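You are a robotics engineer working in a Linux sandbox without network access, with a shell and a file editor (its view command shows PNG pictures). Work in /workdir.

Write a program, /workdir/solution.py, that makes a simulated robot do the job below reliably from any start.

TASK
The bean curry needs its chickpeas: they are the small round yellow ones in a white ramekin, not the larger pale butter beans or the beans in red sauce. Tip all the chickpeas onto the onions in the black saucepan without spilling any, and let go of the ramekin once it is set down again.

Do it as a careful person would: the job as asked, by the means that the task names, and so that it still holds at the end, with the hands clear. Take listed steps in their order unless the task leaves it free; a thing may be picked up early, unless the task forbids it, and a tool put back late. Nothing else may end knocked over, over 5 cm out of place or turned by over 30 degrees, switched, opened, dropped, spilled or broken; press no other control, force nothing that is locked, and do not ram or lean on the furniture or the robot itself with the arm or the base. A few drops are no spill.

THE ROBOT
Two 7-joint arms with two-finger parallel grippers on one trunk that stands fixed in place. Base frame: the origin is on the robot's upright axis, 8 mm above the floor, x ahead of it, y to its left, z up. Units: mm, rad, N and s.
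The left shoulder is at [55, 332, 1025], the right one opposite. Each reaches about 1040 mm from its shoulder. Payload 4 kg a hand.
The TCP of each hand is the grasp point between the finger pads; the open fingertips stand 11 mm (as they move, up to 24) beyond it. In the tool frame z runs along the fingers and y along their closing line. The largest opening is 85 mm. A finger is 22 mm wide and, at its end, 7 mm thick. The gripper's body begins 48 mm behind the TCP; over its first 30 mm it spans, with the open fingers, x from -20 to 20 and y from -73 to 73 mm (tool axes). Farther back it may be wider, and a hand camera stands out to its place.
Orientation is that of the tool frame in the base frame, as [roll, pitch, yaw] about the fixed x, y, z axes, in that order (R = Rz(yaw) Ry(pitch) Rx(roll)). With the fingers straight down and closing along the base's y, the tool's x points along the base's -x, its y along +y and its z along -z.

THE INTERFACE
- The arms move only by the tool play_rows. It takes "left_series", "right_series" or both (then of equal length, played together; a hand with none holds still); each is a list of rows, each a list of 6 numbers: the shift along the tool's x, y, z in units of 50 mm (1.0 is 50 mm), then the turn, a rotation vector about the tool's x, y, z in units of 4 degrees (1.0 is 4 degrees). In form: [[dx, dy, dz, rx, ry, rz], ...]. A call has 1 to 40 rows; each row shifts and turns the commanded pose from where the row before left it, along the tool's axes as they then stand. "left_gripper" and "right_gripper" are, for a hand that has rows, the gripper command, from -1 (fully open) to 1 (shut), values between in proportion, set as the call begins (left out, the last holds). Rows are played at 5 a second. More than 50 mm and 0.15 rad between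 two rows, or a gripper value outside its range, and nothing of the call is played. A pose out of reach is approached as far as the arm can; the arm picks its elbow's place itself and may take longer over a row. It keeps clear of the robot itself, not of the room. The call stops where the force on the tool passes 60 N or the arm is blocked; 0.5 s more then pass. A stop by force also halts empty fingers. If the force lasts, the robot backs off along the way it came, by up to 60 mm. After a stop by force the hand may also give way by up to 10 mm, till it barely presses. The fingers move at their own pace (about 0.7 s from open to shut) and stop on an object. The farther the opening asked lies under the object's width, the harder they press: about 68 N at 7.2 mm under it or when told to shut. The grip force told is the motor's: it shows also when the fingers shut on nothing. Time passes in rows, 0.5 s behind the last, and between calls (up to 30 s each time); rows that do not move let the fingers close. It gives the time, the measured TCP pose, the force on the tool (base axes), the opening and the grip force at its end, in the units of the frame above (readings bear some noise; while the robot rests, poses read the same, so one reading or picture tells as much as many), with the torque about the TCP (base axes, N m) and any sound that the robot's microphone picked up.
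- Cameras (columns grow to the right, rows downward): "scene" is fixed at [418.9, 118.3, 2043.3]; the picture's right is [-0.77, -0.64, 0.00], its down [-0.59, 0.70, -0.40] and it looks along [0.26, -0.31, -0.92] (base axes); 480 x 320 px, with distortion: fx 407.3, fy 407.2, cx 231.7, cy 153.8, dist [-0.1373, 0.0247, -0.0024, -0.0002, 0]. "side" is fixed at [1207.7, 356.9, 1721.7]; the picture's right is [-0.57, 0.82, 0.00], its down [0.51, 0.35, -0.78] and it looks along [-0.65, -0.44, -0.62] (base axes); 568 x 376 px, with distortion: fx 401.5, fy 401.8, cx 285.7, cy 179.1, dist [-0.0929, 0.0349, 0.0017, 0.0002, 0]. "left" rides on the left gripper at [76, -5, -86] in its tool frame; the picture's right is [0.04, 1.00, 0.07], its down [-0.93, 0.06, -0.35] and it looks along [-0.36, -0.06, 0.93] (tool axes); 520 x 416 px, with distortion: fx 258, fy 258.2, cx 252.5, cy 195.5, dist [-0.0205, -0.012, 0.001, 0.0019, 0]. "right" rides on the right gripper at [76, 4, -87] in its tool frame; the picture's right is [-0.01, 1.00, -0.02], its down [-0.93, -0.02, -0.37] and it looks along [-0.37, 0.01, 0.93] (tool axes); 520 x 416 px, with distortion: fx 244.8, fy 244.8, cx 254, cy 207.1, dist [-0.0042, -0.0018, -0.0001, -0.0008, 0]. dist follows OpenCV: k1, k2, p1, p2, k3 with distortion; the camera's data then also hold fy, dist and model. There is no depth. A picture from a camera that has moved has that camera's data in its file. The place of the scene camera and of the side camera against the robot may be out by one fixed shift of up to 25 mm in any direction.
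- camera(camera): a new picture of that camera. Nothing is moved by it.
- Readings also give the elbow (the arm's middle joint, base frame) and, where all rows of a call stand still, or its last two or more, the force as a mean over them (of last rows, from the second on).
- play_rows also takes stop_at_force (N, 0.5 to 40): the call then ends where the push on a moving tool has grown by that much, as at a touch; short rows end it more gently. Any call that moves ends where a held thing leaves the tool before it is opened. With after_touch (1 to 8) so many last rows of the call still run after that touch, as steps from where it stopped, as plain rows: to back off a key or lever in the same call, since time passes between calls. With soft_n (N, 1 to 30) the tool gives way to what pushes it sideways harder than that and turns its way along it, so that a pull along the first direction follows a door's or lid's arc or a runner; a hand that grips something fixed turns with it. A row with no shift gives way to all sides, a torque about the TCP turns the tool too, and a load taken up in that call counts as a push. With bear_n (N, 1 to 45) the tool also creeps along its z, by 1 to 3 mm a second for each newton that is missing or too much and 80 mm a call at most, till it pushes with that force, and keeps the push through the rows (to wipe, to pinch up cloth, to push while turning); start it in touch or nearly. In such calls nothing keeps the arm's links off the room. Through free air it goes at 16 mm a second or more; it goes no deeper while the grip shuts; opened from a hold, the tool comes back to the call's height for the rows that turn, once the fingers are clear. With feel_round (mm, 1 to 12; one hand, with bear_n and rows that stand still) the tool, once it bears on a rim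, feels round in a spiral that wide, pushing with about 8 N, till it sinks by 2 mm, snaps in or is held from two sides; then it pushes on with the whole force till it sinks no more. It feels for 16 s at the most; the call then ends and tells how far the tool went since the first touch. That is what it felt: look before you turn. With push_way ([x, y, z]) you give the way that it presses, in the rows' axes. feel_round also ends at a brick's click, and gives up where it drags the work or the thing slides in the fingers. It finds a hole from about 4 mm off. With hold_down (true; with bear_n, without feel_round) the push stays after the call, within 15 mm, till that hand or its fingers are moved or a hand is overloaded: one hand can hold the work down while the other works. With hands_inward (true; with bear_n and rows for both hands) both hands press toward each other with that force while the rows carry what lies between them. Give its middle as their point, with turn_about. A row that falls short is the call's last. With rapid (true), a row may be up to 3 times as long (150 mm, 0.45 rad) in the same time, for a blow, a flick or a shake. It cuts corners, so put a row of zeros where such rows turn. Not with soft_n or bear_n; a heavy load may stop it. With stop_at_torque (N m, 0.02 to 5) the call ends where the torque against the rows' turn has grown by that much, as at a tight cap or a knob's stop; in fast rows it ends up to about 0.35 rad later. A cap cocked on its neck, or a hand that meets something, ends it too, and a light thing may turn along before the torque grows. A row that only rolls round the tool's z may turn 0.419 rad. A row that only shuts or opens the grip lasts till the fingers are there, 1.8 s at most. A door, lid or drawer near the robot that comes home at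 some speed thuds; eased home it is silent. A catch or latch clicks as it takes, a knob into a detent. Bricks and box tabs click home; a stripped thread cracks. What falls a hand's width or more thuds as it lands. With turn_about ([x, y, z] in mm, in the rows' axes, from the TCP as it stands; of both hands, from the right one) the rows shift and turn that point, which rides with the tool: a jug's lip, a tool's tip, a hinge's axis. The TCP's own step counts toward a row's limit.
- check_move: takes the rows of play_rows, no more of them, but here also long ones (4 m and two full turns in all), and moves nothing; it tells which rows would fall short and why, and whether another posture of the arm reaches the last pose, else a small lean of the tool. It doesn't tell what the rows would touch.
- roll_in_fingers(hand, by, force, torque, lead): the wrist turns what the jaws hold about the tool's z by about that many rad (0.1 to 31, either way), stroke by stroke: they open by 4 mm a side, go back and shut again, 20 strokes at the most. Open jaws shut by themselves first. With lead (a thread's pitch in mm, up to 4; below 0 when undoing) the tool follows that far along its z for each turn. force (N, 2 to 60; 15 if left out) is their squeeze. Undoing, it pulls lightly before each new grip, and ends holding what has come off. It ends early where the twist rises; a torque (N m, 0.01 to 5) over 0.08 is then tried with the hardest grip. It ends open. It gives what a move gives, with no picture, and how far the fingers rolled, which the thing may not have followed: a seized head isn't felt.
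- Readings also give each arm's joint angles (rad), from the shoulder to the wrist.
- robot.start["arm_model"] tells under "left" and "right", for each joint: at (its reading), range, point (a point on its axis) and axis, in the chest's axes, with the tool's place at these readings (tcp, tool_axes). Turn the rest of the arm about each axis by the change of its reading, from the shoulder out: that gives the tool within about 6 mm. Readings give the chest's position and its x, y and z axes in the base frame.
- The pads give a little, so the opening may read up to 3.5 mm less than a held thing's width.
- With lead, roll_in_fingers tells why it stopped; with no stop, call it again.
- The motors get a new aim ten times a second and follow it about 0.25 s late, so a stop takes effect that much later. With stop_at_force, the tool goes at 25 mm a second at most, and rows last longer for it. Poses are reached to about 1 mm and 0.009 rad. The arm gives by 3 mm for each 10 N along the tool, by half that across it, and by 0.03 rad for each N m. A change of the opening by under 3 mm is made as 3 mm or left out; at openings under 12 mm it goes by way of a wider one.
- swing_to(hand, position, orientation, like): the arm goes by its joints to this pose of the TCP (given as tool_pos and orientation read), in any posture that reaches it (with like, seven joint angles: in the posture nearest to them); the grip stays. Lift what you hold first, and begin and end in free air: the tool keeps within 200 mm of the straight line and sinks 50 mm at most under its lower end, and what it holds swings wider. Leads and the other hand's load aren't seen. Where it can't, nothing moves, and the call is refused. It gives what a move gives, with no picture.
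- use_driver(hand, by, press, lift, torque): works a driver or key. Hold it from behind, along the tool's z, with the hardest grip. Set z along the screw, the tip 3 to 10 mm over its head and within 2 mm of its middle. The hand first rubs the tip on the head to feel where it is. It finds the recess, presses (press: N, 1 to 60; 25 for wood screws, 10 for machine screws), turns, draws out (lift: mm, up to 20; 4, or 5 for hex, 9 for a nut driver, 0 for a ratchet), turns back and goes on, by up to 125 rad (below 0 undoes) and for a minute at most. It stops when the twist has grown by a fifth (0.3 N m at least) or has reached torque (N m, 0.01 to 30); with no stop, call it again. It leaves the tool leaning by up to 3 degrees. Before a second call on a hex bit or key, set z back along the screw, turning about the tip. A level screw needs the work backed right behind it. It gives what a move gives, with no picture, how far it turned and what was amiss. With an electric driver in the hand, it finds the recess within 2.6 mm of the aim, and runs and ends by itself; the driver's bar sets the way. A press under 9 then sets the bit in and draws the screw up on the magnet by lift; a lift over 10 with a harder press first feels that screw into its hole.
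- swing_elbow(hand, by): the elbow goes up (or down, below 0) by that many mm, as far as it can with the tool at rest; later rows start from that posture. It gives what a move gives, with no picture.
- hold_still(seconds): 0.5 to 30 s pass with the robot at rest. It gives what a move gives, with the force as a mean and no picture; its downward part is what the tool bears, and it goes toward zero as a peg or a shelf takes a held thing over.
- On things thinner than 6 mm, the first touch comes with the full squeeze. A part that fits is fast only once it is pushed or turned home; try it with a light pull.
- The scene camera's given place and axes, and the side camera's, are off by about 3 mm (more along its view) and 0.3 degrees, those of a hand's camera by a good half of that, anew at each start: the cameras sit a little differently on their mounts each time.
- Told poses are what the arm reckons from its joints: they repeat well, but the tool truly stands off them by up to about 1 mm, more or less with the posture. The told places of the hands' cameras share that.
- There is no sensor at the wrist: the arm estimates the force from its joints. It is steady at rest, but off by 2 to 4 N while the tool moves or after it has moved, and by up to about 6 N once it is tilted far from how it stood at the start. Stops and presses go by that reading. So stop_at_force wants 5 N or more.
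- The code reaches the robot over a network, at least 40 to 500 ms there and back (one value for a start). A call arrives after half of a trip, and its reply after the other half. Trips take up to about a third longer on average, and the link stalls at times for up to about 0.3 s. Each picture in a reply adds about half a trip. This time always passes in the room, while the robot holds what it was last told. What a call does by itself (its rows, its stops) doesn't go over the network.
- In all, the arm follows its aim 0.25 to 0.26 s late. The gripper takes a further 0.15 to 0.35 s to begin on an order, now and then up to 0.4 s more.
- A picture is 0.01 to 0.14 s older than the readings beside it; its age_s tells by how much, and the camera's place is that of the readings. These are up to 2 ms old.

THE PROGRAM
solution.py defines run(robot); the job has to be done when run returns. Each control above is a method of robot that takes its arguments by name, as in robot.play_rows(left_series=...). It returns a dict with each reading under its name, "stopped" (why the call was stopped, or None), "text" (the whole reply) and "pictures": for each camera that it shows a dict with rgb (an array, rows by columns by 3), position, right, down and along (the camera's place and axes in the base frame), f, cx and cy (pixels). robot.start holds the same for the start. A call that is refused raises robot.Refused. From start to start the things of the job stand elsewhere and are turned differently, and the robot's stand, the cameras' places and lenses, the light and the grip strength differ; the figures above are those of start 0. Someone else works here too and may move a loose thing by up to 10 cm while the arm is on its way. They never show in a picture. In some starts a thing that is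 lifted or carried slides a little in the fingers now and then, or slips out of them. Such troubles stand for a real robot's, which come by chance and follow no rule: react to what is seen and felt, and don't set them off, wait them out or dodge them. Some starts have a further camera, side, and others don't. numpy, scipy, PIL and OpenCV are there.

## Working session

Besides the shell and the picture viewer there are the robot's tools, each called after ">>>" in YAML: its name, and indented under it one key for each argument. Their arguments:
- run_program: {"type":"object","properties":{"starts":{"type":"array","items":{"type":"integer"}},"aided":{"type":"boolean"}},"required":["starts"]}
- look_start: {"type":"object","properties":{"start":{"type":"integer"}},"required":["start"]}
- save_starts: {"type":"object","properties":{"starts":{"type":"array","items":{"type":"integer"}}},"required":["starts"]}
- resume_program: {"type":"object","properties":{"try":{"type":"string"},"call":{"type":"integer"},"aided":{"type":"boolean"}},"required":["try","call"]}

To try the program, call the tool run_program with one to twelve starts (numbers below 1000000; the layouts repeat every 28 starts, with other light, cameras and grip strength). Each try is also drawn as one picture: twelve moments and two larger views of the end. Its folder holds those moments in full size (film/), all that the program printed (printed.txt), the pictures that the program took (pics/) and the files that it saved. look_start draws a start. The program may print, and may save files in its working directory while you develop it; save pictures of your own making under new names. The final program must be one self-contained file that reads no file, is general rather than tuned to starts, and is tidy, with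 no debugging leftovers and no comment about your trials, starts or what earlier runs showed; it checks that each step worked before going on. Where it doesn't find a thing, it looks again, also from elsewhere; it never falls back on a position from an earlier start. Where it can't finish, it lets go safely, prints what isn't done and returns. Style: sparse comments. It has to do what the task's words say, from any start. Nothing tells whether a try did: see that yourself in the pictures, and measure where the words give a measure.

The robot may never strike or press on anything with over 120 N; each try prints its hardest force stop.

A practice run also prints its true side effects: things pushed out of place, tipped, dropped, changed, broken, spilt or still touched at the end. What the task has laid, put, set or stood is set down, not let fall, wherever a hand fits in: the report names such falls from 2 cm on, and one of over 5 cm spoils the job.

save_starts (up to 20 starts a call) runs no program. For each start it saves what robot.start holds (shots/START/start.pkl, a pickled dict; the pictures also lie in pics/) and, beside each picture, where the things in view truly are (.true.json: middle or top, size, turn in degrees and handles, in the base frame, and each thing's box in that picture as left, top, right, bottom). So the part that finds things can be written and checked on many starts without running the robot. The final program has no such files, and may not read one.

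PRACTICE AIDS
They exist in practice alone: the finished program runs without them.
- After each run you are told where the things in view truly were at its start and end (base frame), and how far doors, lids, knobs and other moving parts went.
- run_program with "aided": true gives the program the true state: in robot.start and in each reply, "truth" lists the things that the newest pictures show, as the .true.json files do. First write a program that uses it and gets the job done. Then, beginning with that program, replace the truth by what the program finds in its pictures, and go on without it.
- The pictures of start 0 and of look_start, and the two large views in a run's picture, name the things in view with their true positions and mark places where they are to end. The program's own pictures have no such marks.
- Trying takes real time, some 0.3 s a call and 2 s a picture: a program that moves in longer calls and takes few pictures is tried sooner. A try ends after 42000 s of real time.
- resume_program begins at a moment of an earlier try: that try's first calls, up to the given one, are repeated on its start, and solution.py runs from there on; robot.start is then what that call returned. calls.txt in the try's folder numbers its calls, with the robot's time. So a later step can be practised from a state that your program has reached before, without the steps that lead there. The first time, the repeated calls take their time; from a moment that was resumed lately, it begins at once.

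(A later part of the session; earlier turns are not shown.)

>>> run_program:
  starts: [1,2,3,4,5,6,7,8,9,10,11,22]
  aided: true

```text
start 1: the program ran to its end; ended at 97 s after 57 calls; force stops 0; side effects: none; picture: runs/005_start1/film.png
truly, at the start (base frame, mm): chickpea ramekin middle [798.0, -49.0, 929.0], turned -85.0 degrees; black saucepan middle [674.0, -333.0, 1016.0], turned -37.0 degrees; wooden spoon middle [650.0, -327.0, 1032.0], turned 100.0 degrees; small glass bowl middle [605.0, 218.0, 918.0], turned -145.0 degrees; small burner cap middle [640.0, -483.0, 924.0], turned -96.0 degrees; small burner crown middle [640.0, -483.0, 915.0], turned -96.0 degrees; large burner cap middle [669.0, -230.0, 925.0], turned 35.0 degrees; large burner crown middle [669.0, -230.0, 915.0], turned -96.0 degrees; kitchen scale tare button middle [503.0, 653.0, 918.0], slid to -0.0 (shut 0.0, open 2.0); dishwasher start button middle [394.0, 557.0, 770.0], slid to -0.0 (shut 0.0, open 2.0); baked bean ramekin middle [731.0, 215.0, 929.0], turned -117.0 degrees; teaspoon middle [571.0, -360.0, 756.0], turned -6.0 degrees; front right ring knob middle [621.0, -625.0, 917.0], turned to 0.0 degrees (shut 0.0, open 160.0); teaspoon middle [566.0, -399.0, 756.0], turned -6.0 degrees; spoon middle [579.0, -287.0, 757.0], turned -6.0 degrees; cutlery drawer middle [626.0, -287.0, 765.0], slid to 60.1 (shut 0.0, open 380.0)
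truly, at the end (base frame, mm): chickpea ramekin middle [794.0, -45.0, 929.0], turned -80.0 degrees; black saucepan middle [674.0, -333.0, 1016.0], turned -37.0 degrees; salt shaker middle [882.0, 4.0, 937.0], turned -101.0 degrees; white side plate middle [645.0, 40.0, 909.0], turned -86.0 degrees; pepper mill head middle [931.0, 116.0, 1006.0], turned to -0.0 degrees (shut 0.0, open 360.0); large burner cap middle [669.0, -230.0, 925.0], turned 35.0 degrees; wooden spoon middle [650.0, -327.0, 1032.0], turned 100.0 degrees; wide pan support middle [783.0, -242.0, 923.0], turned -96.0 degrees; large burner crown middle [669.0, -230.0, 915.0], turned -96.0 degrees; butter bean ramekin middle [835.0, 143.0, 929.0], turned -155.0 degrees; kettle lid middle [1063.0, 22.0, 1115.0], turned to -0.0 degrees (shut 0.0, open 82.0); pepper mill middle [931.0, 116.0, 944.0], turned -64.0 degrees; baked bean ramekin middle [731.0, 215.0, 929.0], turned -117.0 degrees; small glass bowl middle [605.0, 218.0, 918.0], turned -145.0 degrees; back left burner cap middle [934.0, -262.0, 924.0], turned 38.0 degrees; white kettle middle [1070.0, 2.0, 1012.0], turned -68.0 degrees
truly, parts that move: kitchen scale tare button slides from 0 (shut) to 2 (open) mm: -0 at the start, -0 to -0 on the way, -0 at the end; dishwasher start button slides from 0 (shut) to 2 (open) mm: -0 at the start, -0 to -0 on the way, -0 at the end; front right ring knob turns from 0 (shut) to 160 (open) degrees: 0 at the start, 0 to 0 on the way, 0 at the end; cutlery drawer slides from 0 (shut) to 380 (open) mm: 60.1 at the start, 60.1 to 60.1 on the way, 60.1 at the end; pepper mill head turns from 0 (shut) to 360 (open) degrees: -0 at the start, -0 to -0 on the way, -0 at the end; kettle lid turns from 0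 (shut) to 82 (open) degrees: -0 at the start, -0 to -0 on the way, -0 at the end; kettle switch turns from 0 (shut) to 14 (open) degrees: 0 at the start, 0 to 0 on the way, 0 at the end; front left ring knob turns from 0 (shut) to 160 (open) degrees: 0 at the start, 0 to 0 on the way, 0 at the end

start 2: the program ran to its end; ended at 110 s after 57 calls; force stops 0; side effects: none; picture: runs/005_start2/film.png
truly, at the start (base frame, mm): chickpea ramekin middle [819.0, 18.0, 928.0], turned 155.0 degrees; black saucepan middle [674.0, -295.0, 1015.0], turned 147.0 degrees; wooden spoon middle [699.0, -299.0, 1032.0], turned -75.0 degrees; small glass bowl middle [621.0, 208.0, 918.0], turned -137.0 degrees; small burner cap middle [650.0, -468.0, 923.0], turned -96.0 degrees; small burner crown middle [650.0, -468.0, 915.0], turned -96.0 degrees; large burner cap middle [677.0, -214.0, 925.0], turned 35.0 degrees; large burner crown middle [677.0, -214.0, 915.0], turned -96.0 degrees; kitchen scale tare button middle [504.0, 668.0, 918.0], slid to -0.0 (shut 0.0, open 2.0); baked bean ramekin middle [734.0, 245.0, 928.0], turned -123.0 degrees; dishwasher start button middle [396.0, 571.0, 770.0], slid to -0.0 (shut 0.0, open 2.0); front right ring knob middle [632.0, -609.0, 917.0], turned to 0.0 degrees (shut 0.0, open 160.0); teaspoon middle [564.0, -344.0, 755.0], turned -6.0 degrees; teaspoon middle [560.0, -382.0, 755.0], turned -6.0 degrees; spoon middle [571.0, -270.0, 757.0], turned -6.0 degrees; cutlery drawer middle [619.0, -270.0, 764.0], slid to 76.0 (shut 0.0, open 380.0)
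truly, at the end (base frame, mm): chickpea ramekin middle [819.0, 20.0, 928.0], turned 157.0 degrees; black saucepan middle [674.0, -295.0, 1015.0], turned 147.0 degrees; pepper mill head middle [901.0, 96.0, 1005.0], turned to -0.0 degrees (shut 0.0, open 360.0); pepper mill middle [901.0, 96.0, 944.0], turned -50.0 degrees; white side plate middle [640.0, 35.0, 909.0], turned -96.0 degrees; butter bean ramekin middle [818.0, 161.0, 928.0], turned -96.0 degrees; salt shaker middle [926.0, 39.0, 940.0], turned -101.0 degrees; kettle lid middle [1069.0, 41.0, 1115.0], turned to -0.0 degrees (shut 0.0, open 82.0); baked bean ramekin middle [734.0, 245.0, 928.0], turned -123.0 degrees; small glass bowl middle [621.0, 208.0, 918.0], turned -137.0 degrees; glass jug middle [866.0, 244.0, 956.0], turned -80.0 degrees; wide pan support middle [791.0, -226.0, 923.0], turned -96.0 degrees; large burner cap middle [677.0, -214.0, 925.0], turned 35.0 degrees; wooden spoon middle [699.0, -299.0, 1031.0], turned -75.0 degrees; large burner crown middle [677.0, -214.0, 915.0], turned -96.0 degrees; white kettle middle [1076.0, 21.0, 1012.0], turned -68.0 degrees
truly, parts that move: kitchen scale tare button slides from 0 (shut) to 2 (open) mm: -0 at the start, -0 to -0 on the way, -0 at the end; dishwasher start button slides from 0 (shut) to 2 (open) mm: -0 at the start, -0 to -0 on the way, -0 at the end; front right ring knob turns from 0 (shut) to 160 (open) degrees: 0 at the start, 0 to 0 on the way, 0 at the end; cutlery drawer slides from 0 (shut) to 380 (open) mm: 76 at the start, 76 to 76 on the way, 76 at the end; pepper mill head turns from 0 (shut) to 360 (open) degrees: -0 at the start, -0 to -0 on the way, -0 at the end; kettle lid turns from 0 (shut) to 82 (open)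 degrees: -0 at the start, -0 to -0 on the way, -0 at the end; back left ring knob turns from 0 (shut) to 160 (open) degrees: 0 at the start, 0 to 0 on the way, 0 at the end; back right ring knob turns from 0 (shut) to 160 (open) degrees: 0 at the start, 0 to 0 on the way, 0 at the end

start 3: the program ran to its end; ended at 121 s after 57 calls; force stops 0; side effects: pan was pushed out of place; picture: runs/005_start3/film.png
truly, at the start (base frame, mm): chickpea ramekin middle [873.0, 69.0, 932.0], turned 64.0 degrees; black saucepan middle [747.0, -268.0, 1019.0], turned -167.0 degrees; small glass bowl middle [649.0, 281.0, 921.0], turned -58.0 degrees; wooden spoon middle [767.0, -253.0, 1035.0], turned -29.0 degrees; small burner cap middle [739.0, -411.0, 927.0], turned -91.0 degrees; small burner crown middle [739.0, -411.0, 918.0], turned -91.0 degrees; kitchen scale tare button middle [489.0, 706.0, 922.0], slid to -0.0 (shut 0.0, open 2.0); dishwasher start button middle [391.0, 600.0, 774.0], slid to -0.0 (shut 0.0, open 2.0); baked bean ramekin middle [774.0, 308.0, 932.0], turned -78.0 degrees
truly, at the end (base frame, mm): chickpea ramekin middle [879.0, 70.0, 932.0], turned 61.0 degrees; black saucepan middle [742.0, -321.0, 1019.0], turned -166.0 degrees; pepper mill head middle [922.0, 179.0, 1009.0], turned to -0.0 degrees (shut 0.0, open 360.0); pepper mill middle [922.0, 179.0, 948.0], turned -57.0 degrees; white side plate middle [696.0, 88.0, 912.0], turned -75.0 degrees; butter bean ramekin middle [840.0, 216.0, 932.0], turned -92.0 degrees; salt shaker middle [975.0, 117.0, 940.0], turned -90.0 degrees; kettle lid middle [1110.0, 133.0, 1118.0], turned to -0.0 degrees (shut 0.0, open 82.0); wide pan support middle [857.0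, -157.0, 926.0], turned -91.0 degrees; large burner cap middle [742.0, -156.0, 928.0], turned 40.0 degrees; baked bean ramekin middle [774.0, 308.0, 932.0], turned -78.0 degrees; large burner crown middle [742.0, -156.0, 918.0], turned -91.0 degrees; glass jug middle [914.0, 317.0, 959.0], turned 3.0 degrees; small glass bowl middle [649.0, 281.0, 921.0], turned -58.0 degrees; white kettle middle [1119.0, 115.0, 1016.0], turned -63.0 degrees; back left burner cap middle [1009.0, -162.0, 927.0], turned 43.0 degrees
truly, parts that move: kitchen scale tare button slides from 0 (shut) to 2 (open) mm: -0 at the start, -0 to -0 on the way, -0 at the end; dishwasher start button slides from 0 (shut) to 2 (open) mm: -0 at the start, -0 to -0 on the way, -0 at the end; pepper mill head turns from 0 (shut) to 360 (open) degrees: -0 at the start, -0 to -0 on the way, -0 at the end; kettle lid turns from 0 (shut) to 82 (open) degrees: -0 at the start, -0 to -0 on the way, -0 at the end; back right ring knob turns from 0 (shut) to 160 (open) degrees: 0 at the start, 0 to 0 on the way, 0 at the end; back left ring knob turns from 0 (shut) to 160 (open) degrees: 0 at the start, 0 to 0 on the way, 0 at the end; front left ring knob turns from 0 (shut) to 160 (open) degrees: 0 at the start, 0 to 0 on the way, 0 at the end; cutlery drawer slides from 0 (shut) to 380 (open) mm: 0 at the start, 0 to 0 on the way, 0 at the end

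start 4: the program ran to its end; ended at 108 s after 57 calls; force stops 0; side effects: none; picture: runs/005_start4/film.png
truly, at the start (base frame, mm): chickpea ramekin middle [784.0, -23.0, 923.0], turned 10.0 degrees; black saucepan middle [643.0, -315.0, 1010.0], turned 95.0 degrees; wooden spoon middle [655.0, -337.0, 1026.0], turned -127.0 degrees; small glass bowl middle [549.0, 215.0, 912.0], turned -52.0 degrees; large burner cap middle [641.0, -217.0, 919.0], turned 38.0 degrees; large burner crown middle [641.0, -217.0, 909.0], turned -93.0 degrees; baked bean ramekin middle [663.0, 222.0, 923.0], turned -102.0 degrees; kitchen scale tare button middle [423.0, 655.0, 913.0], slid to -0.0 (shut 0.0, open 2.0); dishwasher start button middle [321.0, 553.0, 765.0], slid to -0.0 (shut 0.0, open 2.0); front right ring knob middle [617.0, -614.0, 912.0], turned to 0.0 degrees (shut 0.0, open 160.0); narrow pan support middle [744.0, -467.0, 917.0], turned -93.0 degrees; white side plate middle [612.0, 32.0, 903.0], turned -97.0 degrees
truly, at the end (base frame, mm): chickpea ramekin middle [785.0, -27.0, 923.0], turned -6.0 degrees; black saucepan middle [643.0, -315.0, 1010.0], turned 95.0 degrees; pepper mill head middle [828.0, 93.0, 1000.0], turned to -0.0 degrees (shut 0.0, open 360.0); pepper mill middle [828.0, 93.0, 939.0], turned -57.0 degrees; white side plate middle [612.0, 32.0, 903.0], turned -97.0 degrees; butter bean ramekin middle [751.0, 139.0, 923.0], turned -93.0 degrees; salt shaker middle [886.0, 33.0, 929.0], turned -59.0 degrees; kettle lid middle [1020.0, 58.0, 1109.0], turned to -0.0 degrees (shut 0.0, open 82.0); wide pan support middle [756.0, -223.0, 917.0], turned -93.0 degrees; large burner cap middle [641.0,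 -217.0, 919.0], turned 38.0 degrees; large burner crown middle [641.0, -217.0, 909.0], turned -93.0 degrees; wooden spoon middle [655.0, -337.0, 1026.0], turned -127.0 degrees; baked bean ramekin middle [663.0, 222.0, 923.0], turned -102.0 degrees; glass jug middle [897.0, 185.0, 950.0], turned -36.0 degrees; white kettle middle [1028.0, 39.0, 1007.0], turned -65.0 degrees; back left burner cap middle [908.0, -234.0, 918.0], turned 41.0 degrees
truly, parts that move: kitchen scale tare button slides from 0 (shut) to 2 (open) mm: -0 at the start, -0 to -0 on the way, -0 at the end; dishwasher start button slides from 0 (shut) to 2 (open) mm: -0 at the start, -0 to -0 on the way, -0 at the end; front right ring knob turns from 0 (shut) to 160 (open) degrees: 0 at the start, 0 to 0 on the way, 0 at the end; pepper mill head turns from 0 (shut) to 360 (open) degrees: -0 at the start, -0 to -0 on the way, -0 at the end; kettle lid turns from 0 (shut) to 82 (open) degrees: -0 at the start, -0 to -0 on the way, -0 at the end; front left ring knob turns from 0 (shut) to 160 (open) degrees: 0 at the start, 0 to 0 on the way, 0 at the end; back left ring knob turns from 0 (shut) to 160 (open) degrees: 0 at the start, 0 to 0 on the way, 0 at the end; back right ring knob turns from 0 (shut) to 160 (open) degrees: 0 at the start, 0 to 0 on the way, 0 at the end

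start 5: the program ran to its end; ended at 111 s after 57 calls; force stops 0; side effects: none; picture: runs/005_start5/film.png
truly, at the start (base frame, mm): chickpea ramekin middle [852.0, 6.0, 927.0], turned 160.0 degrees; black saucepan middle [639.0, -294.0, 1014.0], turned -31.0 degrees; wooden spoon middle [615.0, -291.0, 1031.0], turned 107.0 degrees; small burner cap middle [631.0, -446.0, 922.0], turned -95.0 degrees; small burner crown middle [631.0, -446.0, 914.0], turned -95.0 degrees; large burner cap middle [654.0, -192.0, 924.0], turned 36.0 degrees; large burner crown middle [654.0, -192.0, 914.0], turned -95.0 degrees; small glass bowl middle [603.0, 263.0, 917.0], turned -136.0 degrees; narrow pan support middle [747.0, -446.0, 922.0], turned -95.0 degrees; front right ring knob middle [615.0, -588.0, 916.0], turned to 0.0 degrees (shut 0.0, open 160.0); wide pan support middle [769.0, -202.0, 922.0], turned -95.0 degrees; front left ring knob middle [674.0, -593.0, 916.0], turned to 0.0 degrees (shut 0.0, open 160.0); baked bean ramekin middle [710.0, 274.0, 927.0], turned -88.0 degrees; back left ring knob middle [731.0, -598.0, 916.0], turned to 0.0 degrees (shut 0.0, open 160.0); cutlery drawer middle [673.0, -256.0, 763.0], slid to 0.0 (shut 0.0, open 380.0); kitchen scale tare button middle [469.0, 688.0, 917.0], slid to -0.0 (shut 0.0, open 2.0)
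truly, at the end (base frame, mm): chickpea ramekin middle [849.0, 8.0, 927.0], turned 161.0 degrees; black saucepan middle [639.0, -294.0, 1014.0], turned -31.0 degrees; pepper mill head middle [839.0, 99.0, 1004.0], turned to 0.0 degrees (shut 0.0, open 360.0); pepper mill middle [839.0, 99.0, 943.0], turned -46.0 degrees; kettle lid middle [1043.0, 68.0, 1114.0], turned to -0.0 degrees (shut 0.0, open 82.0); salt shaker middle [903.0, 78.0, 933.0], turned -95.0 degrees; butter bean ramekin middle [780.0, 164.0, 927.0], turned -118.0 degrees; white side plate middle [636.0, 57.0, 908.0], turned -97.0 degrees; wide pan support middle [769.0, -202.0, 922.0], turned -95.0 degrees; white kettle middle [1051.0, 49.0, 1011.0], turned -67.0 degrees; large burner cap middle [654.0, -192.0, 924.0], turned 36.0 degrees; large burner crown middle [654.0, -192.0, 914.0], turned -95.0 degrees; back left burner cap middle [920.0, -219.0, 922.0], turned 39.0 degrees; wooden spoon middle [614.0, -291.0, 1030.0], turned 107.0 degrees; sugar canister lid middle [1044.0, 229.0, 1019.0], turned -53.0 degrees; baked bean ramekin middle [710.0, 274.0, 927.0], turned -88.0 degrees
truly, parts that move: front right ring knob turns from 0 (shut) to 160 (open) degrees: 0 at the start, 0 to 0 on the way, 0 at the end; front left ring knob turns from 0 (shut) to 160 (open) degrees: 0 at the start, 0 to 0 on the way, 0 at the end; back left ring knob turns from 0 (shut) to 160 (open) degrees: 0 at the start, 0 to 0 on the way, 0 at the end; cutlery drawer slides from 0 (shut) to 380 (open) mm: 0 at the start, 0 to 0 on the way, 0 at the end; kitchen scale tare button slides from 0 (shut) to 2 (open) mm: -0 at the start, -0 to -0 on the way, -0 at the end; pepper mill head turns from 0 (shut) to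 360 (open) degrees: -0 at the start, -0 to -0 on the way, 0 at the end; kettle lid turns from 0 (shut) to 82 (open) degrees: -0 at the start, -0 to -0 on the way, -0 at the end; kettle switch turns from 0 (shut) to 14 (open) degrees: 0 at the start, 0 to 0 on the way, 0 at the end

start 6: the program ran to its end; ended at 90 s after 57 calls; force stops 0; side effects: none; picture: runs/005_start6/film.png
truly, at the start (base frame, mm): chickpea ramekin middle [861.0, 203.0, 928.0], turned -35.0 degrees; black saucepan middle [765.0, -163.0, 1015.0], turned -61.0 degrees; small glass bowl middle [588.0, 325.0, 917.0], turned -69.0 degrees; baked bean ramekin middle [673.0, 388.0, 928.0], turned -110.0 degrees; white side plate middle [668.0, 170.0, 908.0], turned -83.0 degrees; wooden spoon middle [745.0, -147.0, 1031.0], turned 76.0 degrees
truly, at the end (base frame, mm): chickpea ramekin middle [862.0, 203.0, 928.0], turned -35.0 degrees; black saucepan middle [765.0, -163.0, 1015.0], turned -61.0 degrees; pepper mill head middle [939.0, 299.0, 1005.0], turned to -0.0 degrees (shut 0.0, open 360.0); butter bean ramekin middle [788.0, 335.0, 928.0], turned -63.0 degrees; pepper mill middle [939.0, 299.0, 944.0], turned -87.0 degrees; kettle lid middle [1085.0, 271.0, 1114.0], turned to -0.0 degrees (shut 0.0, open 82.0); salt shaker middle [960.0, 221.0, 934.0], turned -106.0 degrees; white side plate middle [668.0, 170.0, 908.0], turned -83.0 degrees; baked bean ramekin middle [673.0, 388.0, 928.0], turned -110.0 degrees; sugar canister lid middle [1019.0, 415.0, 1020.0], turned -107.0 degrees; small glass bowl middle [588.0, 325.0, 917.0], turned -69.0 degrees; glass jug middle [907.0, 447.0, 955.0], turned -62.0 degrees; white kettle middle [1096.0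, 254.0, 1012.0], turned -55.0 degrees; wide pan support middle [873.0, -51.0, 922.0], turned -83.0 degrees; large burner cap middle [759.0, -65.0, 924.0], turned 48.0 degrees; wooden spoon middle [745.0, -147.0, 1031.0], turned 76.0 degrees
truly, parts that move: hood light button slides from 0 (shut) to 2 (open) mm: -0 at the start, -0 to -0 on the way, -0 at the end; pepper mill head turns from 0 (shut) to 360 (open) degrees: -0 at the start, -0 to -0 on the way, -0 at the end; kettle lid turns from 0 (shut) to 82 (open) degrees: -0 at the start, -0 to -0 on the way, -0 at the end; kettle switch turns from 0 (shut) to 14 (open) degrees: 0 at the start, 0 to 0 on the way, 0 at the end; front right ring knob turns from 0 (shut) to 160 (open) degrees: 0 at the start, 0 to 0 on the way, 0 at the end; cutlery drawer slides from 0 (shut) to 380 (open) mm: 0 at the start, 0 to 0 on the way, 0 at the end; front left ring knob turns from 0 (shut) to 160 (open) degrees: 0 at the start, 0 to 0 on the way, 0 at the end

start 7: the program ran to its end; ended at 98 s after 57 calls; force stops 0; side effects: none; picture: runs/005_start7/film.png
truly, at the start (base frame, mm): chickpea ramekin middle [817.0, 65.0, 926.0], turned -67.0 degrees; black saucepan middle [701.0, -248.0, 1013.0], turned -74.0 degrees; wooden spoon middle [685.0, -228.0, 1029.0], turned 63.0 degrees; small glass bowl middle [629.0, 229.0, 915.0], turned -89.0 degrees; baked bean ramekin middle [678.0, 312.0, 926.0], turned -52.0 degrees; small burner cap middle [722.0, -409.0, 921.0], turned -89.0 degrees; small burner crown middle [722.0, -409.0, 913.0], turned -89.0 degrees; kitchen scale tare button middle [439.0, 701.0, 916.0], slid to -0.0 (shut 0.0, open 2.0); white side plate middle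 [652.0, 90.0, 907.0], turned -89.0 degrees; dishwasher start button middle [345.0, 592.0, 768.0], slid to -0.0 (shut 0.0, open 2.0); butter bean ramekin middle [758.0, 227.0, 926.0], turned -108.0 degrees
truly, at the end (base frame, mm): chickpea ramekin middle [818.0, 65.0, 926.0], turned -67.0 degrees; black saucepan middle [701.0, -248.0, 1013.0], turned -74.0 degrees; pepper mill head middle [943.0, 172.0, 1003.0], turned to -0.0 degrees (shut 0.0, open 360.0); white side plate middle [652.0, 90.0, 907.0], turned -89.0 degrees; salt shaker middle [885.0, 147.0, 932.0], turned -122.0 degrees; butter bean ramekin middle [758.0, 227.0, 926.0], turned -108.0 degrees; pepper mill middle [943.0, 172.0, 942.0], turned -43.0 degrees; wooden spoon middle [685.0, -228.0, 1029.0], turned 63.0 degrees; small glass bowl middle [629.0, 229.0, 915.0], turned -89.0 degrees; kettle lid middle [1077.0, 147.0, 1113.0], turned to -0.0 degrees (shut 0.0, open 82.0); wide pan support middle [833.0, -151.0, 920.0], turned -89.0 degrees; baked bean ramekin middle [678.0, 312.0, 926.0], turned -52.0 degrees; sugar canister lid middle [1004.0, 311.0, 1018.0], turned -93.0 degrees; glass jug middle [891.0, 339.0, 953.0], turned -63.0 degrees; white kettle middle [1086.0, 129.0, 1010.0], turned -61.0 degrees; back left burner cap middle [985.0, -151.0, 921.0], turned 45.0 degrees
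truly, parts that move: kitchen scale tare button slides from 0 (shut) to 2 (open) mm: -0 at the start, -0 to -0 on the way, -0 at the end; dishwasher start button slides from 0 (shut) to 2 (open) mm: -0 at the start, -0 to -0 on the way, -0 at the end; hood light button slides from 0 (shut) to 2 (open) mm: -0 at the start, -0 to -0 on the way, -0 at the end; pepper mill head turns from 0 (shut) to 360 (open) degrees: -0 at the start, -0 to -0 on the way, -0 at the end; kettle lid turns from 0 (shut) to 82 (open) degrees: -0 at the start, -0 to -0 on the way, -0 at the end; kettle switch turns from 0 (shut) to 14 (open) degrees: 0 at the start, 0 to 0 on the way, 0 at the end; cutlery drawer slides from 0 (shut) to 380 (open) mm: 0 at the start, 0 to 0 on the way, 0 at the end; front right ring knob turns from 0 (shut) to 160 (open) degrees: 0 at the start, 0 to 0 on the way, 0 at the end

start 8: the program ran to its end; ended at 94 s after 57 calls; force stops 0; side effects: none; picture: runs/005_start8/film.png
truly, at the start (base frame, mm): chickpea ramekin middle [772.0, 158.0, 929.0], turned -113.0 degrees; black saucepan middle [657.0, -199.0, 1016.0], turned 41.0 degrees; small glass bowl middle [507.0, 298.0, 918.0], turned -98.0 degrees; wooden spoon middle [646.0, -222.0, 1032.0], turned 179.0 degrees; baked bean ramekin middle [651.0, 345.0, 929.0], turned -27.0 degrees; white side plate middle [598.0, 147.0, 909.0], turned -87.0 degrees; small burner cap middle [687.0, -349.0, 923.0], turned -87.0 degrees; small burner crown middle [687.0, -349.0, 915.0], turned -87.0 degrees; butter bean ramekin middle [722.0, 264.0, 929.0], turned -89.0 degrees; front right ring knob middle [693.0, -491.0, 917.0], turned to 0.0 degrees (shut 0.0, open 160.0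); large burner cap middle [674.0, -94.0, 925.0], turned 44.0 degrees; large burner crown middle [674.0, -94.0, 915.0], turned -87.0 degrees
truly, at the end (base frame, mm): chickpea ramekin middle [770.0, 157.0, 929.0], turned -113.0 degrees; black saucepan middle [657.0, -199.0, 1016.0], turned 41.0 degrees; pepper mill head middle [831.0, 244.0, 1006.0], turned to -0.0 degrees (shut 0.0, open 360.0); butter bean ramekin middle [737.0, 263.0, 929.0], turned -87.0 degrees; pepper mill middle [831.0, 244.0, 944.0], turned -39.0 degrees; white side plate middle [598.0, 147.0, 909.0], turned -87.0 degrees; salt shaker middle [884.0, 165.0, 939.0], turned -115.0 degrees; baked bean ramekin middle [651.0, 345.0, 929.0], turned -27.0 degrees; glass jug middle [797.0, 355.0, 956.0], turned -94.0 degrees; kettle lid middle [1020.0, 220.0, 1115.0], turned to -0.0 degrees (shut 0.0, open 82.0); small glass bowl middle [507.0, 298.0, 918.0], turned -98.0 degrees; wide pan support middle [788.0, -87.0, 923.0], turned -87.0 degrees; large burner cap middle [674.0, -94.0, 925.0], turned 44.0 degrees; large burner crown middle [674.0, -94.0, 915.0], turned -87.0 degrees; white kettle middle [1031.0, 203.0, 1012.0], turned -59.0 degrees; sugar canister lid middle [988.0, 393.0, 1021.0], turned -114.0 degrees
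truly, parts that move: front right ring knob turns from 0 (shut) to 160 (open) degrees: 0 at the start, 0 to 0 on the way, 0 at the end; pepper mill head turns from 0 (shut) to 360 (open) degrees: -0 at the start, -0 to -0 on the way, -0 at the end; kettle lid turns from 0 (shut) to 82 (open) degrees: -0 at the start, -0 to -0 on the way, -0 at the end; front left ring knob turns from 0 (shut) to 160 (open) degrees: 0 at the start, 0 to 0 on the way, 0 at the end; back left ring knob turns from 0 (shut) to 160 (open) degrees: 0 at the start, 0 to 0 on the way, 0 at the end; back right ring knob turns from 0 (shut) to 160 (open) degrees: 0 at the start, 0 to 0 on the way, 0 at the end; cutlery drawer slides from 0 (shut) to 380 (open) mm: 0 at the start, 0 to 0 on the way, 0 at the end

start 9: the program ran to its end; ended at 104 s after 57 calls; force stops 0; side effects: none; picture: runs/005_start9/film.png
truly, at the start (base frame, mm): chickpea ramekin middle [846.0, 15.0, 926.0], turned 171.0 degrees; black saucepan middle [677.0, -252.0, 1013.0], turned -77.0 degrees; wooden spoon middle [662.0, -232.0, 1029.0], turned 60.0 degrees; small burner cap middle [638.0, -416.0, 921.0], turned -94.0 degrees; small burner crown middle [638.0, -416.0, 912.0], turned -94.0 degrees; small glass bowl middle [580.0, 284.0, 915.0], turned -115.0 degrees; large burner crown middle [655.0, -162.0, 912.0], turned -94.0 degrees; front right ring knob middle [626.0, -558.0, 915.0], turned to 0.0 degrees (shut 0.0, open 160.0); narrow pan support middle [754.0, -413.0, 920.0], turned -94.0 degrees; front left ring knob middle [685.0, -562.0, 915.0], turned to 0.0 degrees (shut 0.0, open 160.0); wide pan support middle [770.0, -169.0, 920.0], turned -94.0 degrees; back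 left ring knob middle [741.0, -566.0, 915.0], turned to 0.0 degrees (shut 0.0, open 160.0); baked bean ramekin middle [716.0, 296.0, 926.0], turned -91.0 degrees; white side plate middle [609.0, 86.0, 906.0], turned -94.0 degrees; cutlery drawer middle [675.0, -225.0, 762.0], slid to 0.0 (shut 0.0, open 380.0); back right ring knob middle [796.0, -569.0, 915.0], turned to 0.0 degrees (shut 0.0, open 160.0)
truly, at the end (base frame, mm): chickpea ramekin middle [846.0, 17.0, 926.0], turned 172.0 degrees; black saucepan middle [677.0, -252.0, 1013.0], turned -77.0 degrees; pepper mill head middle [866.0, 159.0, 1003.0], turned to -0.0 degrees (shut 0.0, open 360.0); kettle lid middle [1038.0, 108.0, 1112.0], turned to -0.0 degrees (shut 0.0, open 82.0); pepper mill middle [866.0, 159.0, 942.0], turned -73.0 degrees; salt shaker middle [897.0, 115.0, 934.0], turned -94.0 degrees; wooden spoon middle [662.0, -232.0, 1029.0], turned 60.0 degrees; wide pan support middle [770.0, -169.0, 920.0], turned -94.0 degrees; butter bean ramekin middle [785.0, 211.0, 926.0], turned -95.0 degrees; white side plate middle [609.0, 86.0, 906.0], turned -94.0 degrees; white kettle middle [1045.0, 89.0, 1010.0], turned -66.0 degrees; back left burner cap middle [921.0, -182.0, 921.0], turned 40.0 degrees; back left burner crown middle [921.0, -182.0, 912.0], turned -94.0 degrees; baked bean ramekin middle [716.0, 296.0, 926.0], turned -91.0 degrees; sugar canister lid middle [1027.0, 267.0, 1018.0], turned -100.0 degrees; glass jug middle [856.0, 312.0, 953.0], turned -55.0 degrees
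truly, parts that move: front right ring knob turns from 0 (shut) to 160 (open) degrees: 0 at the start, 0 to 0 on the way, 0 at the end; front left ring knob turns from 0 (shut) to 160 (open) degrees: 0 at the start, 0 to 0 on the way, 0 at the end; back left ring knob turns from 0 (shut) to 160 (open) degrees: 0 at the start, 0 to 0 on the way, 0 at the end; cutlery drawer slides from 0 (shut) to 380 (open) mm: 0 at the start, 0 to 0 on the way, 0 at the end; back right ring knob turns from 0 (shut) to 160 (open) degrees: 0 at the start, 0 to 0 on the way, 0 at the end; pepper mill head turns from 0 (shut) to 360 (open) degrees: -0 at the start, -0 to -0 on the way, -0 at the end; kettle lid turns from 0 (shut) to 82 (open) degrees: -0 at the start, -0 to -0 on the way, -0 at the end; kettle switch turns from 0 (shut) to 14 (open) degrees: 0 at the start, 0 to 0 on the way, 0 at the end

start 10: the program ran to its end; ended at 96 s after 57 calls; force stops 0; side effects: none; picture: runs/005_start10/film.png
truly, at the start (base frame, mm): chickpea ramekin middle [810.0, -25.0, 922.0], turned -172.0 degrees; black saucepan middle [686.0, -313.0, 1009.0], turned -45.0 degrees; wooden spoon middle [663.0, -304.0, 1025.0], turned 93.0 degrees; small glass bowl middle [593.0, 200.0, 911.0], turned -110.0 degrees; large burner cap middle [677.0, -243.0, 918.0], turned 35.0 degrees; small burner cap middle [647.0, -496.0, 917.0], turned -97.0 degrees; small burner crown middle [647.0, -496.0, 908.0], turned -97.0 degrees; large burner crown middle [677.0, -243.0, 908.0], turned -97.0 degrees; kitchen scale tare button middle [515.0, 642.0, 912.0], slid to -0.0 (shut 0.0, open 2.0); baked bean ramekin middle [710.0, 227.0, 922.0], turned -104.0 degrees; dishwasher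 start button middle [406.0, 546.0, 764.0], slid to -0.0 (shut 0.0, open 2.0)
truly, at the end (base frame, mm): chickpea ramekin middle [811.0, -24.0, 922.0], turned -172.0 degrees; black saucepan middle [686.0, -313.0, 1009.0], turned -45.0 degrees; pepper mill head middle [871.0, 46.0, 999.0], turned to -0.0 degrees (shut 0.0, open 360.0); pepper mill middle [871.0, 46.0, 937.0], turned -108.0 degrees; butter bean ramekin middle [768.0, 122.0, 922.0], turned -114.0 degrees; white side plate middle [634.0, 7.0, 902.0], turned -90.0 degrees; salt shaker middle [921.0, -25.0, 929.0], turned -138.0 degrees; wooden spoon middle [663.0, -304.0, 1025.0], turned 93.0 degrees; kettle lid middle [1073.0, 8.0, 1108.0], turned to -0.0 degrees (shut 0.0, open 82.0); large burner cap middle [677.0, -243.0, 918.0], turned 35.0 degrees; wide pan support middle [792.0, -255.0, 916.0], turned -97.0 degrees; large burner crown middle [677.0, -243.0, 908.0], turned -97.0 degrees; baked bean ramekin middle [710.0, 227.0, 922.0], turned -104.0 degrees; small glass bowl middle [593.0, 200.0, 911.0], turned -110.0 degrees; glass jug middle [906.0, 232.0, 949.0], turned -28.0 degrees; white kettle middle [1080.0, -12.0, 1006.0], turned -69.0 degrees
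truly, parts that move: kitchen scale tare button slides from 0 (shut) to 2 (open) mm: -0 at the start, -0 to -0 on the way, -0 at the end; dishwasher start button slides from 0 (shut) to 2 (open) mm: -0 at the start, -0 to -0 on the way, -0 at the end; pepper mill head turns from 0 (shut) to 360 (open) degrees: -0 at the start, -0 to -0 on the way, -0 at the end; kettle lid turns from 0 (shut) to 82 (open) degrees: -0 at the start, -0 to -0 on the way, -0 at the end; front right ring knob turns from 0 (shut) to 160 (open) degrees: 0 at the start, 0 to 0 on the way, 0 at the end; cutlery drawer slides from 0 (shut) to 380 (open) mm: 0 at the start, 0 to 0 on the way, 0 at the end; front left ring knob turns from 0 (shut) to 160 (open) degrees: 0 at the start, 0 to 0 on the way, 0 at the end; back left ring knob turns from 0 (shut) to 160 (open) degrees: 0 at the start, 0 to 0 on the way, 0 at the end

start 11: the program ran to its end; ended at 106 s after 57 calls; force stops 0; side effects: none; picture: runs/005_start11/film.png
truly, at the start (base frame, mm): chickpea ramekin middle [755.0, 217.0, 922.0], turned -176.0 degrees; black saucepan middle [673.0, -140.0, 1009.0], turned 1.0 degrees; small glass bowl middle [503.0, 314.0, 911.0], turned -122.0 degrees; wooden spoon middle [650.0, -150.0, 1025.0], turned 138.0 degrees; small burner cap middle [696.0, -320.0, 917.0], turned -84.0 degrees; small burner crown middle [696.0, -320.0, 908.0], turned -84.0 degrees; baked bean ramekin middle [622.0, 365.0, 922.0], turned -118.0 degrees; front right ring knob middle [709.0, -462.0, 911.0], turned to 0.0 degrees (shut 0.0, open 160.0); white side plate middle [573.0, 167.0, 902.0], turned -97.0 degrees; front left ring knob middle [767.0, -455.0, 911.0], turned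 to 0.0 degrees (shut 0.0, open 160.0); narrow pan support middle [810.0, -296.0, 916.0], turned -84.0 degrees; large burner cap middle [669.0, -66.0, 918.0], turned 47.0 degrees; large burner crown middle [669.0, -66.0, 908.0], turned -84.0 degrees; back left ring knob middle [824.0, -449.0, 911.0], turned to 0.0 degrees (shut 0.0, open 160.0); butter bean ramekin middle [728.0, 330.0, 922.0], turned -84.0 degrees
truly, at the end (base frame, mm): chickpea ramekin middle [756.0, 216.0, 922.0], turned -177.0 degrees; black saucepan middle [673.0, -140.0, 1009.0], turned 1.0 degrees; pepper mill head middle [816.0, 294.0, 999.0], turned to -0.0 degrees (shut 0.0, open 360.0); pepper mill middle [816.0, 294.0, 938.0], turned -101.0 degrees; butter bean ramekin middle [730.0, 332.0, 922.0], turned -83.0 degrees; baked bean ramekin middle [622.0, 365.0, 922.0], turned -118.0 degrees; white side plate middle [573.0, 167.0, 902.0], turned -97.0 degrees; salt shaker middle [869.0, 232.0, 933.0], turned -98.0 degrees; kettle lid middle [999.0, 266.0, 1108.0], turned to -0.0 degrees (shut 0.0, open 82.0); glass jug middle [782.0, 433.0, 949.0], turned -11.0 degrees; small glass bowl middle [503.0, 314.0, 911.0], turned -122.0 degrees; white kettle middle [1010.0, 249.0, 1006.0], turned -56.0 degrees; wide pan support middle [783.0, -53.0, 916.0], turned -84.0 degrees; large burner cap middle [669.0, -66.0, 918.0], turned 47.0 degrees; sugar canister lid middle [961.0, 440.0, 1014.0], turned -90.0 degrees; large burner crown middle [669.0, -66.0, 908.0], turned -84.0 degrees
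truly, parts that move: front right ring knob turns from 0 (shut) to 160 (open) degrees: 0 at the start, 0 to 0 on the way, 0 at the end; front left ring knob turns from 0 (shut) to 160 (open) degrees: 0 at the start, 0 to 0 on the way, 0 at the end; back left ring knob turns from 0 (shut) to 160 (open) degrees: 0 at the start, 0 to 0 on the way, 0 at the end; pepper mill head turns from 0 (shut) to 360 (open) degrees: -0 at the start, -0 to -0 on the way, -0 at the end; kettle lid turns from 0 (shut) to 82 (open) degrees: -0 at the start, -0 to -0 on the way, -0 at the end; kettle switch turns from 0 (shut) to 14 (open) degrees: 0 at the start, 0 to 0 on the way, 0 at the end; cutlery drawer slides from 0 (shut) to 380 (open) mm: 0 at the start, 0 to 0 on the way, 0 at the end

start 22: the program ran to its end; ended at 95 s after 57 calls; force stops 0; side effects: none; picture: runs/005_start22/film.png
truly, at the start (base frame, mm): chickpea ramekin middle [804.0, 113.0, 922.0], turned 165.0 degrees; black saucepan middle [685.0, -178.0, 1009.0], turned -81.0 degrees; small glass bowl middle [567.0, 311.0, 911.0], turned -111.0 degrees; wooden spoon middle [672.0, -157.0, 1025.0], turned 57.0 degrees; baked bean ramekin middle [680.0, 346.0, 922.0], turned -88.0 degrees; small burner cap middle [694.0, -350.0, 917.0], turned -89.0 degrees; small burner crown middle [694.0, -350.0, 908.0], turned -89.0 degrees; white side plate middle [627.0, 149.0, 902.0], turned -89.0 degrees; front right ring knob middle [693.0, -492.0, 910.0], turned to 0.0 degrees (shut 0.0, open 160.0)
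truly, at the end (base frame, mm): chickpea ramekin middle [804.0, 115.0, 922.0], turned 167.0 degrees; black saucepan middle [685.0, -178.0, 1009.0], turned -81.0 degrees; pepper mill head middle [875.0, 256.0, 999.0], turned to -0.0 degrees (shut 0.0, open 360.0); white side plate middle [627.0, 149.0, 902.0], turned -89.0 degrees; butter bean ramekin middle [775.0, 275.0, 922.0], turned -67.0 degrees; pepper mill middle [875.0, 256.0, 937.0], turned -85.0 degrees; salt shaker middle [912.0, 172.0, 930.0], turned -98.0 degrees; wooden spoon middle [671.0, -157.0, 1025.0], turned 56.0 degrees; kettle lid middle [1053.0, 203.0, 1108.0], turned to -0.0 degrees (shut 0.0, open 82.0); wide pan support middle [807.0, -93.0, 916.0], turned -89.0 degrees; baked bean ramekin middle [680.0, 346.0, 922.0], turned -88.0 degrees; small glass bowl middle [567.0, 311.0, 911.0], turned -111.0 degrees; glass jug middle [921.0, 365.0, 949.0], turned -30.0 degrees; white kettle middle [1062.0, 185.0, 1005.0], turned -61.0 degrees; back left burner cap middle [959.0, -95.0, 917.0], turned 45.0 degrees; hood light button middle [599.0, -420.0, 1632.0], slid to -0.0 (shut 0.0, open 2.0)
truly, parts that move: front right ring knob turns from 0 (shut) to 160 (open) degrees: 0 at the start, 0 to 0 on the way, 0 at the end; hood light button slides from 0 (shut) to 2 (open) mm: -0 at the start, -0 to -0 on the way, -0 at the end; pepper mill head turns from 0 (shut) to 360 (open) degrees: -0 at the start, -0 to -0 on the way, -0 at the end; kettle lid turns from 0 (shut) to 82 (open) degrees: -0 at the start, -0 to -0 on the way, -0 at the end; kettle switch turns from 0 (shut) to 14 (open) degrees: 0 at the start, 0 to 0 on the way, 0 at the end; cutlery drawer slides from 0 (shut) to 380 (open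) mm: 0 at the start, 0 to 0 on the way, 0 at the end
```

```bash
cd /workdir; for s in 1 2 3 4 5 6 7 8 9 10 11 22; do echo "== $s $(grep -m1 cost runs/005_start$s/log.txt | cut -c1-5)"; grep -E "MOVED|CUP (shut|top|down)" runs/005_start$s/log.txt | sed 's/\.0//g' | cut -c1-110; done; sed 's/err.*q \[/q [/' runs/005_start3/log.txt | sed -n 9,16p | cut -c1-130
```

```text
== 1 left 
CUP shut [799, -49, 929] in hand [-0.2  0.9  8.3] 0 -84 78 61 []
CUP top [797, -48, 1183] in hand [-4.   0.3  8.3] 5 -84 78.8 61.1 []
CUP down [804, -48, 957] in hand [15.3  0.3  3.6] 21 -81 72.4 53.6 []
== 2 right
CUP shut [819, 18, 928] in hand [-2.1  0.2  8.2] 0 156 78.3 59.3 []
CUP top [818, 19, 1190] in hand [ 0.3 -0.2  6.6] 3 156 77.7 55.4 []
CUP down [826, 19, 956] in hand [14.9 -0.1  2.9] 13 155 72.3 50.4 []
== 3 right
CUP shut [873, 69, 932] in hand [ 1.4 -0.4  8.2] 0 64 78 67.1 []
CUP top [872, 70, 1119] in hand [-1.  -0.2  9.7] 0 64 78.9 68 []
MOVED pour20 wooden spoon [767, -253, 1035] [777, -253, 1029]
MOVED pour30 black saucepan [745, -268, 1018] [744, -272, 1018]
MOVED pour30 wooden spoon [777, -253, 1029] [775, -257, 1030]
MOVED pour40 black saucepan [744, -272, 1018] [744, -276, 1019]
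MOVED pour40 wooden spoon [775, -257, 1030] [772, -265, 1031]
MOVED pour50 black saucepan [744, -276, 1019] [744, -281, 1019]
MOVED pour50 wooden spoon [772, -265, 1031] [771, -272, 1031]
MOVED pour60 black saucepan [744, -281, 1019] [744, -285, 1019]
MOVED pour60 wooden spoon [771, -272, 1031] [770, -283, 1033]
MOVED pour70 black saucepan [744, -285, 1019] [744, -288, 1019]
MOVED pour70 wooden spoon [770, -283, 1033] [769, -295, 1035]
MOVED pour80 black saucepan [744, -288, 1019] [741, -294, 1018]
MOVED pour80 wooden spoon [769, -295, 1035] [770, -301, 1042]
MOVED pour90 black saucepan [741, -294, 1018] [750, -302, 1018]
MOVED pour90 wooden spoon [770, -301, 1042] [780, -330, 1048]
MOVED pour100 black saucepan [750, -302, 1018] [752, -307, 1017]
MOVED pour100 wooden spoon [780, -330, 1048] [788, -330, 1040]
MOVED pour110 black saucepan [752, -307, 1017] [753, -315, 1017]
MOVED pour110 wooden spoon [788, -332, 1041] [788, -329, 1038]
MOVED pour120 black saucepan [753, -315, 1017] [760, -334, 1018]
MOVED pour120 wooden spoon [788, -329, 1038] [792, -332, 1035]
MOVED after black saucepan [760, -334, 1018] [742, -321, 1019]
MOVED after wooden spoon [792, -332, 1035] [774, -327, 1033]
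CUP down [885, 69, 932] in hand [16.4 -0.3  6. ] 0 61 72.9 51.3 ['stops so far: 1', 'stopped in row 10 (right 
== 4 right
CUP shut [784, -24, 923] in hand [-1.2 -0.4  7.4] 0 9 79.2 44 []
CUP top [784, -24, 1180] in hand [-2.1 -0.5  6.9] 0 9 79.2 43.8 []
CUP down [794, -25, 952] in hand [18.  -0.6  3.5] 19 1 72.1 39.4 []
== 5 left 
CUP shut [852, 7, 927] in hand [-1.7 -1.   8.3] 0 160 78.8 86.3 []
CUP top [856, 8, 1187] in hand [ 1.3 -0.8  9. ] 2 157 77.2 72.9 []
CUP down [858, 7, 953] in hand [12.6 -1.2  4.3] 16 153 73.3 79.9 []
== 6 left 
CUP shut [861, 202, 928] in hand [-1.1 -0.5  8.3] 0 -35 78.8 50.7 []
CUP top [861, 202, 1184] in hand [-2.  -0.3  8.4] 0 -35 78.8 50.5 []
CUP down [862, 201, 941] in hand [-0.7  0.2  8.6] 1 -35 78.8 49.9 []
== 7 left 
CUP shut [817, 66, 926] in hand [-2.6 -0.4  8.8] 0 -67 79.6 82.7 []
CUP top [818, 65, 1182] in hand [-2.8  0.   9. ] 0 -67 79.6 82.8 []
CUP down [818, 66, 937] in hand [-2.7 -0.4  9.2] 0 -67 79.2 81 []
== 8 left 
MOVED in butter bean ramekin [722, 264, 929] [736, 264, 929]
MOVED shut butter bean ramekin [736, 264, 929] [737, 262, 931]
CUP shut [773, 157, 929] in hand [-9.5  2.5 13.6] 0 -113 81.6 34.3 []
CUP top [771, 157, 1175] in hand [-10.    1.9  13.2] 1 -114 81.6 33.8 []
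CUP down [771, 156, 930] in hand [-10.6   2.9  14.3] 1 -113 81.6 33 []
== 9 left 
CUP shut [846, 16, 926] in hand [-2.6 -0.2  7.8] 0 172 78.7 87.4 []
CUP top [846, 16, 1183] in hand [-2.6  0.5  7.1] 0 172 78.7 87.3 []
CUP down [846, 16, 939] in hand [-2.2  0.5  7.8] 0 172 78.3 85.7 []
== 10 left 
CUP shut [810, -24, 922] in hand [-1.6  0.2  6.8] 0 -172 79.2 72.8 []
CUP top [809, -24, 1179] in hand [-2.  -0.6  6.6] 0 -172 79.2 72.4 []
CUP down [810, -24, 934] in hand [-2.1  0.5  6.5] 0 -172 79.2 71.8 []
== 11 left 
MOVED in butter bean ramekin [728, 330, 922] [730, 332, 922]
CUP shut [755, 216, 922] in hand [-0.8  1.1  8. ] 0 -176 78.4 37.6 []
CUP top [756, 216, 1179] in hand [-1.4  0.5  8.2] 0 -176 78.4 37.9 []
CUP down [756, 215, 935] in hand [-0.9  1.1  7.8] 0 -176 78.4 36.6 []
== 22 left 
CUP shut [805, 116, 922] in hand [-2.3 -2.5  8.1] 0 167 79.2 49.9 []
CUP top [804, 115, 1178] in hand [-2.6 -2.2  8.4] 0 167 79.2 50 []
CUP down [804, 114, 934] in hand [-2.7 -2.5  8.1] 0 167 78.9 48.9 []
t 31.5 q [0.7, -0.565, 1.079, 1.864, -0.672, 1.044, 1.358] F [0.3, -2.3, -1.7] 85.1 None []
t 35.5 q [0.635, 0.819, -0.271, 0.586, 0.911, 1.091, -0.899] F [-0.4, -2.0, -2.5] 85.1 None []
CUP high [873.0, 69.0, 932.0] in hand [-157.3   -0.6  229.8] 0 64.0 85.1 0.1 []
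t 38.8 q [0.658, 0.853, -0.113, 1.065, 1.114, 0.723, -1.386] F [-1.1, -2.0, -3.2] 85.1 None []
CUP hover [873.0, 69.0, 932.0] in hand [-15.8  -0.8 128.8] 0 64.0 85.1 0.1 []
t 41.6 q [0.634, 0.972, -0.091, 0.97, 1.121, 0.67, -1.386] F [0.3, -1.2, -2.8] 85.1 None []
CUP near [873.0, 69.0, 932.0] in hand [ 2.6 -0.9 71.1] 0 64.0 85.1 0.1 []
t 45.6 q [0.585, 1.134, -0.127, 0.73, 1.066, 0.681, -1.246] F [-0.8, -0.9, -3.3] 85.1 None []
```

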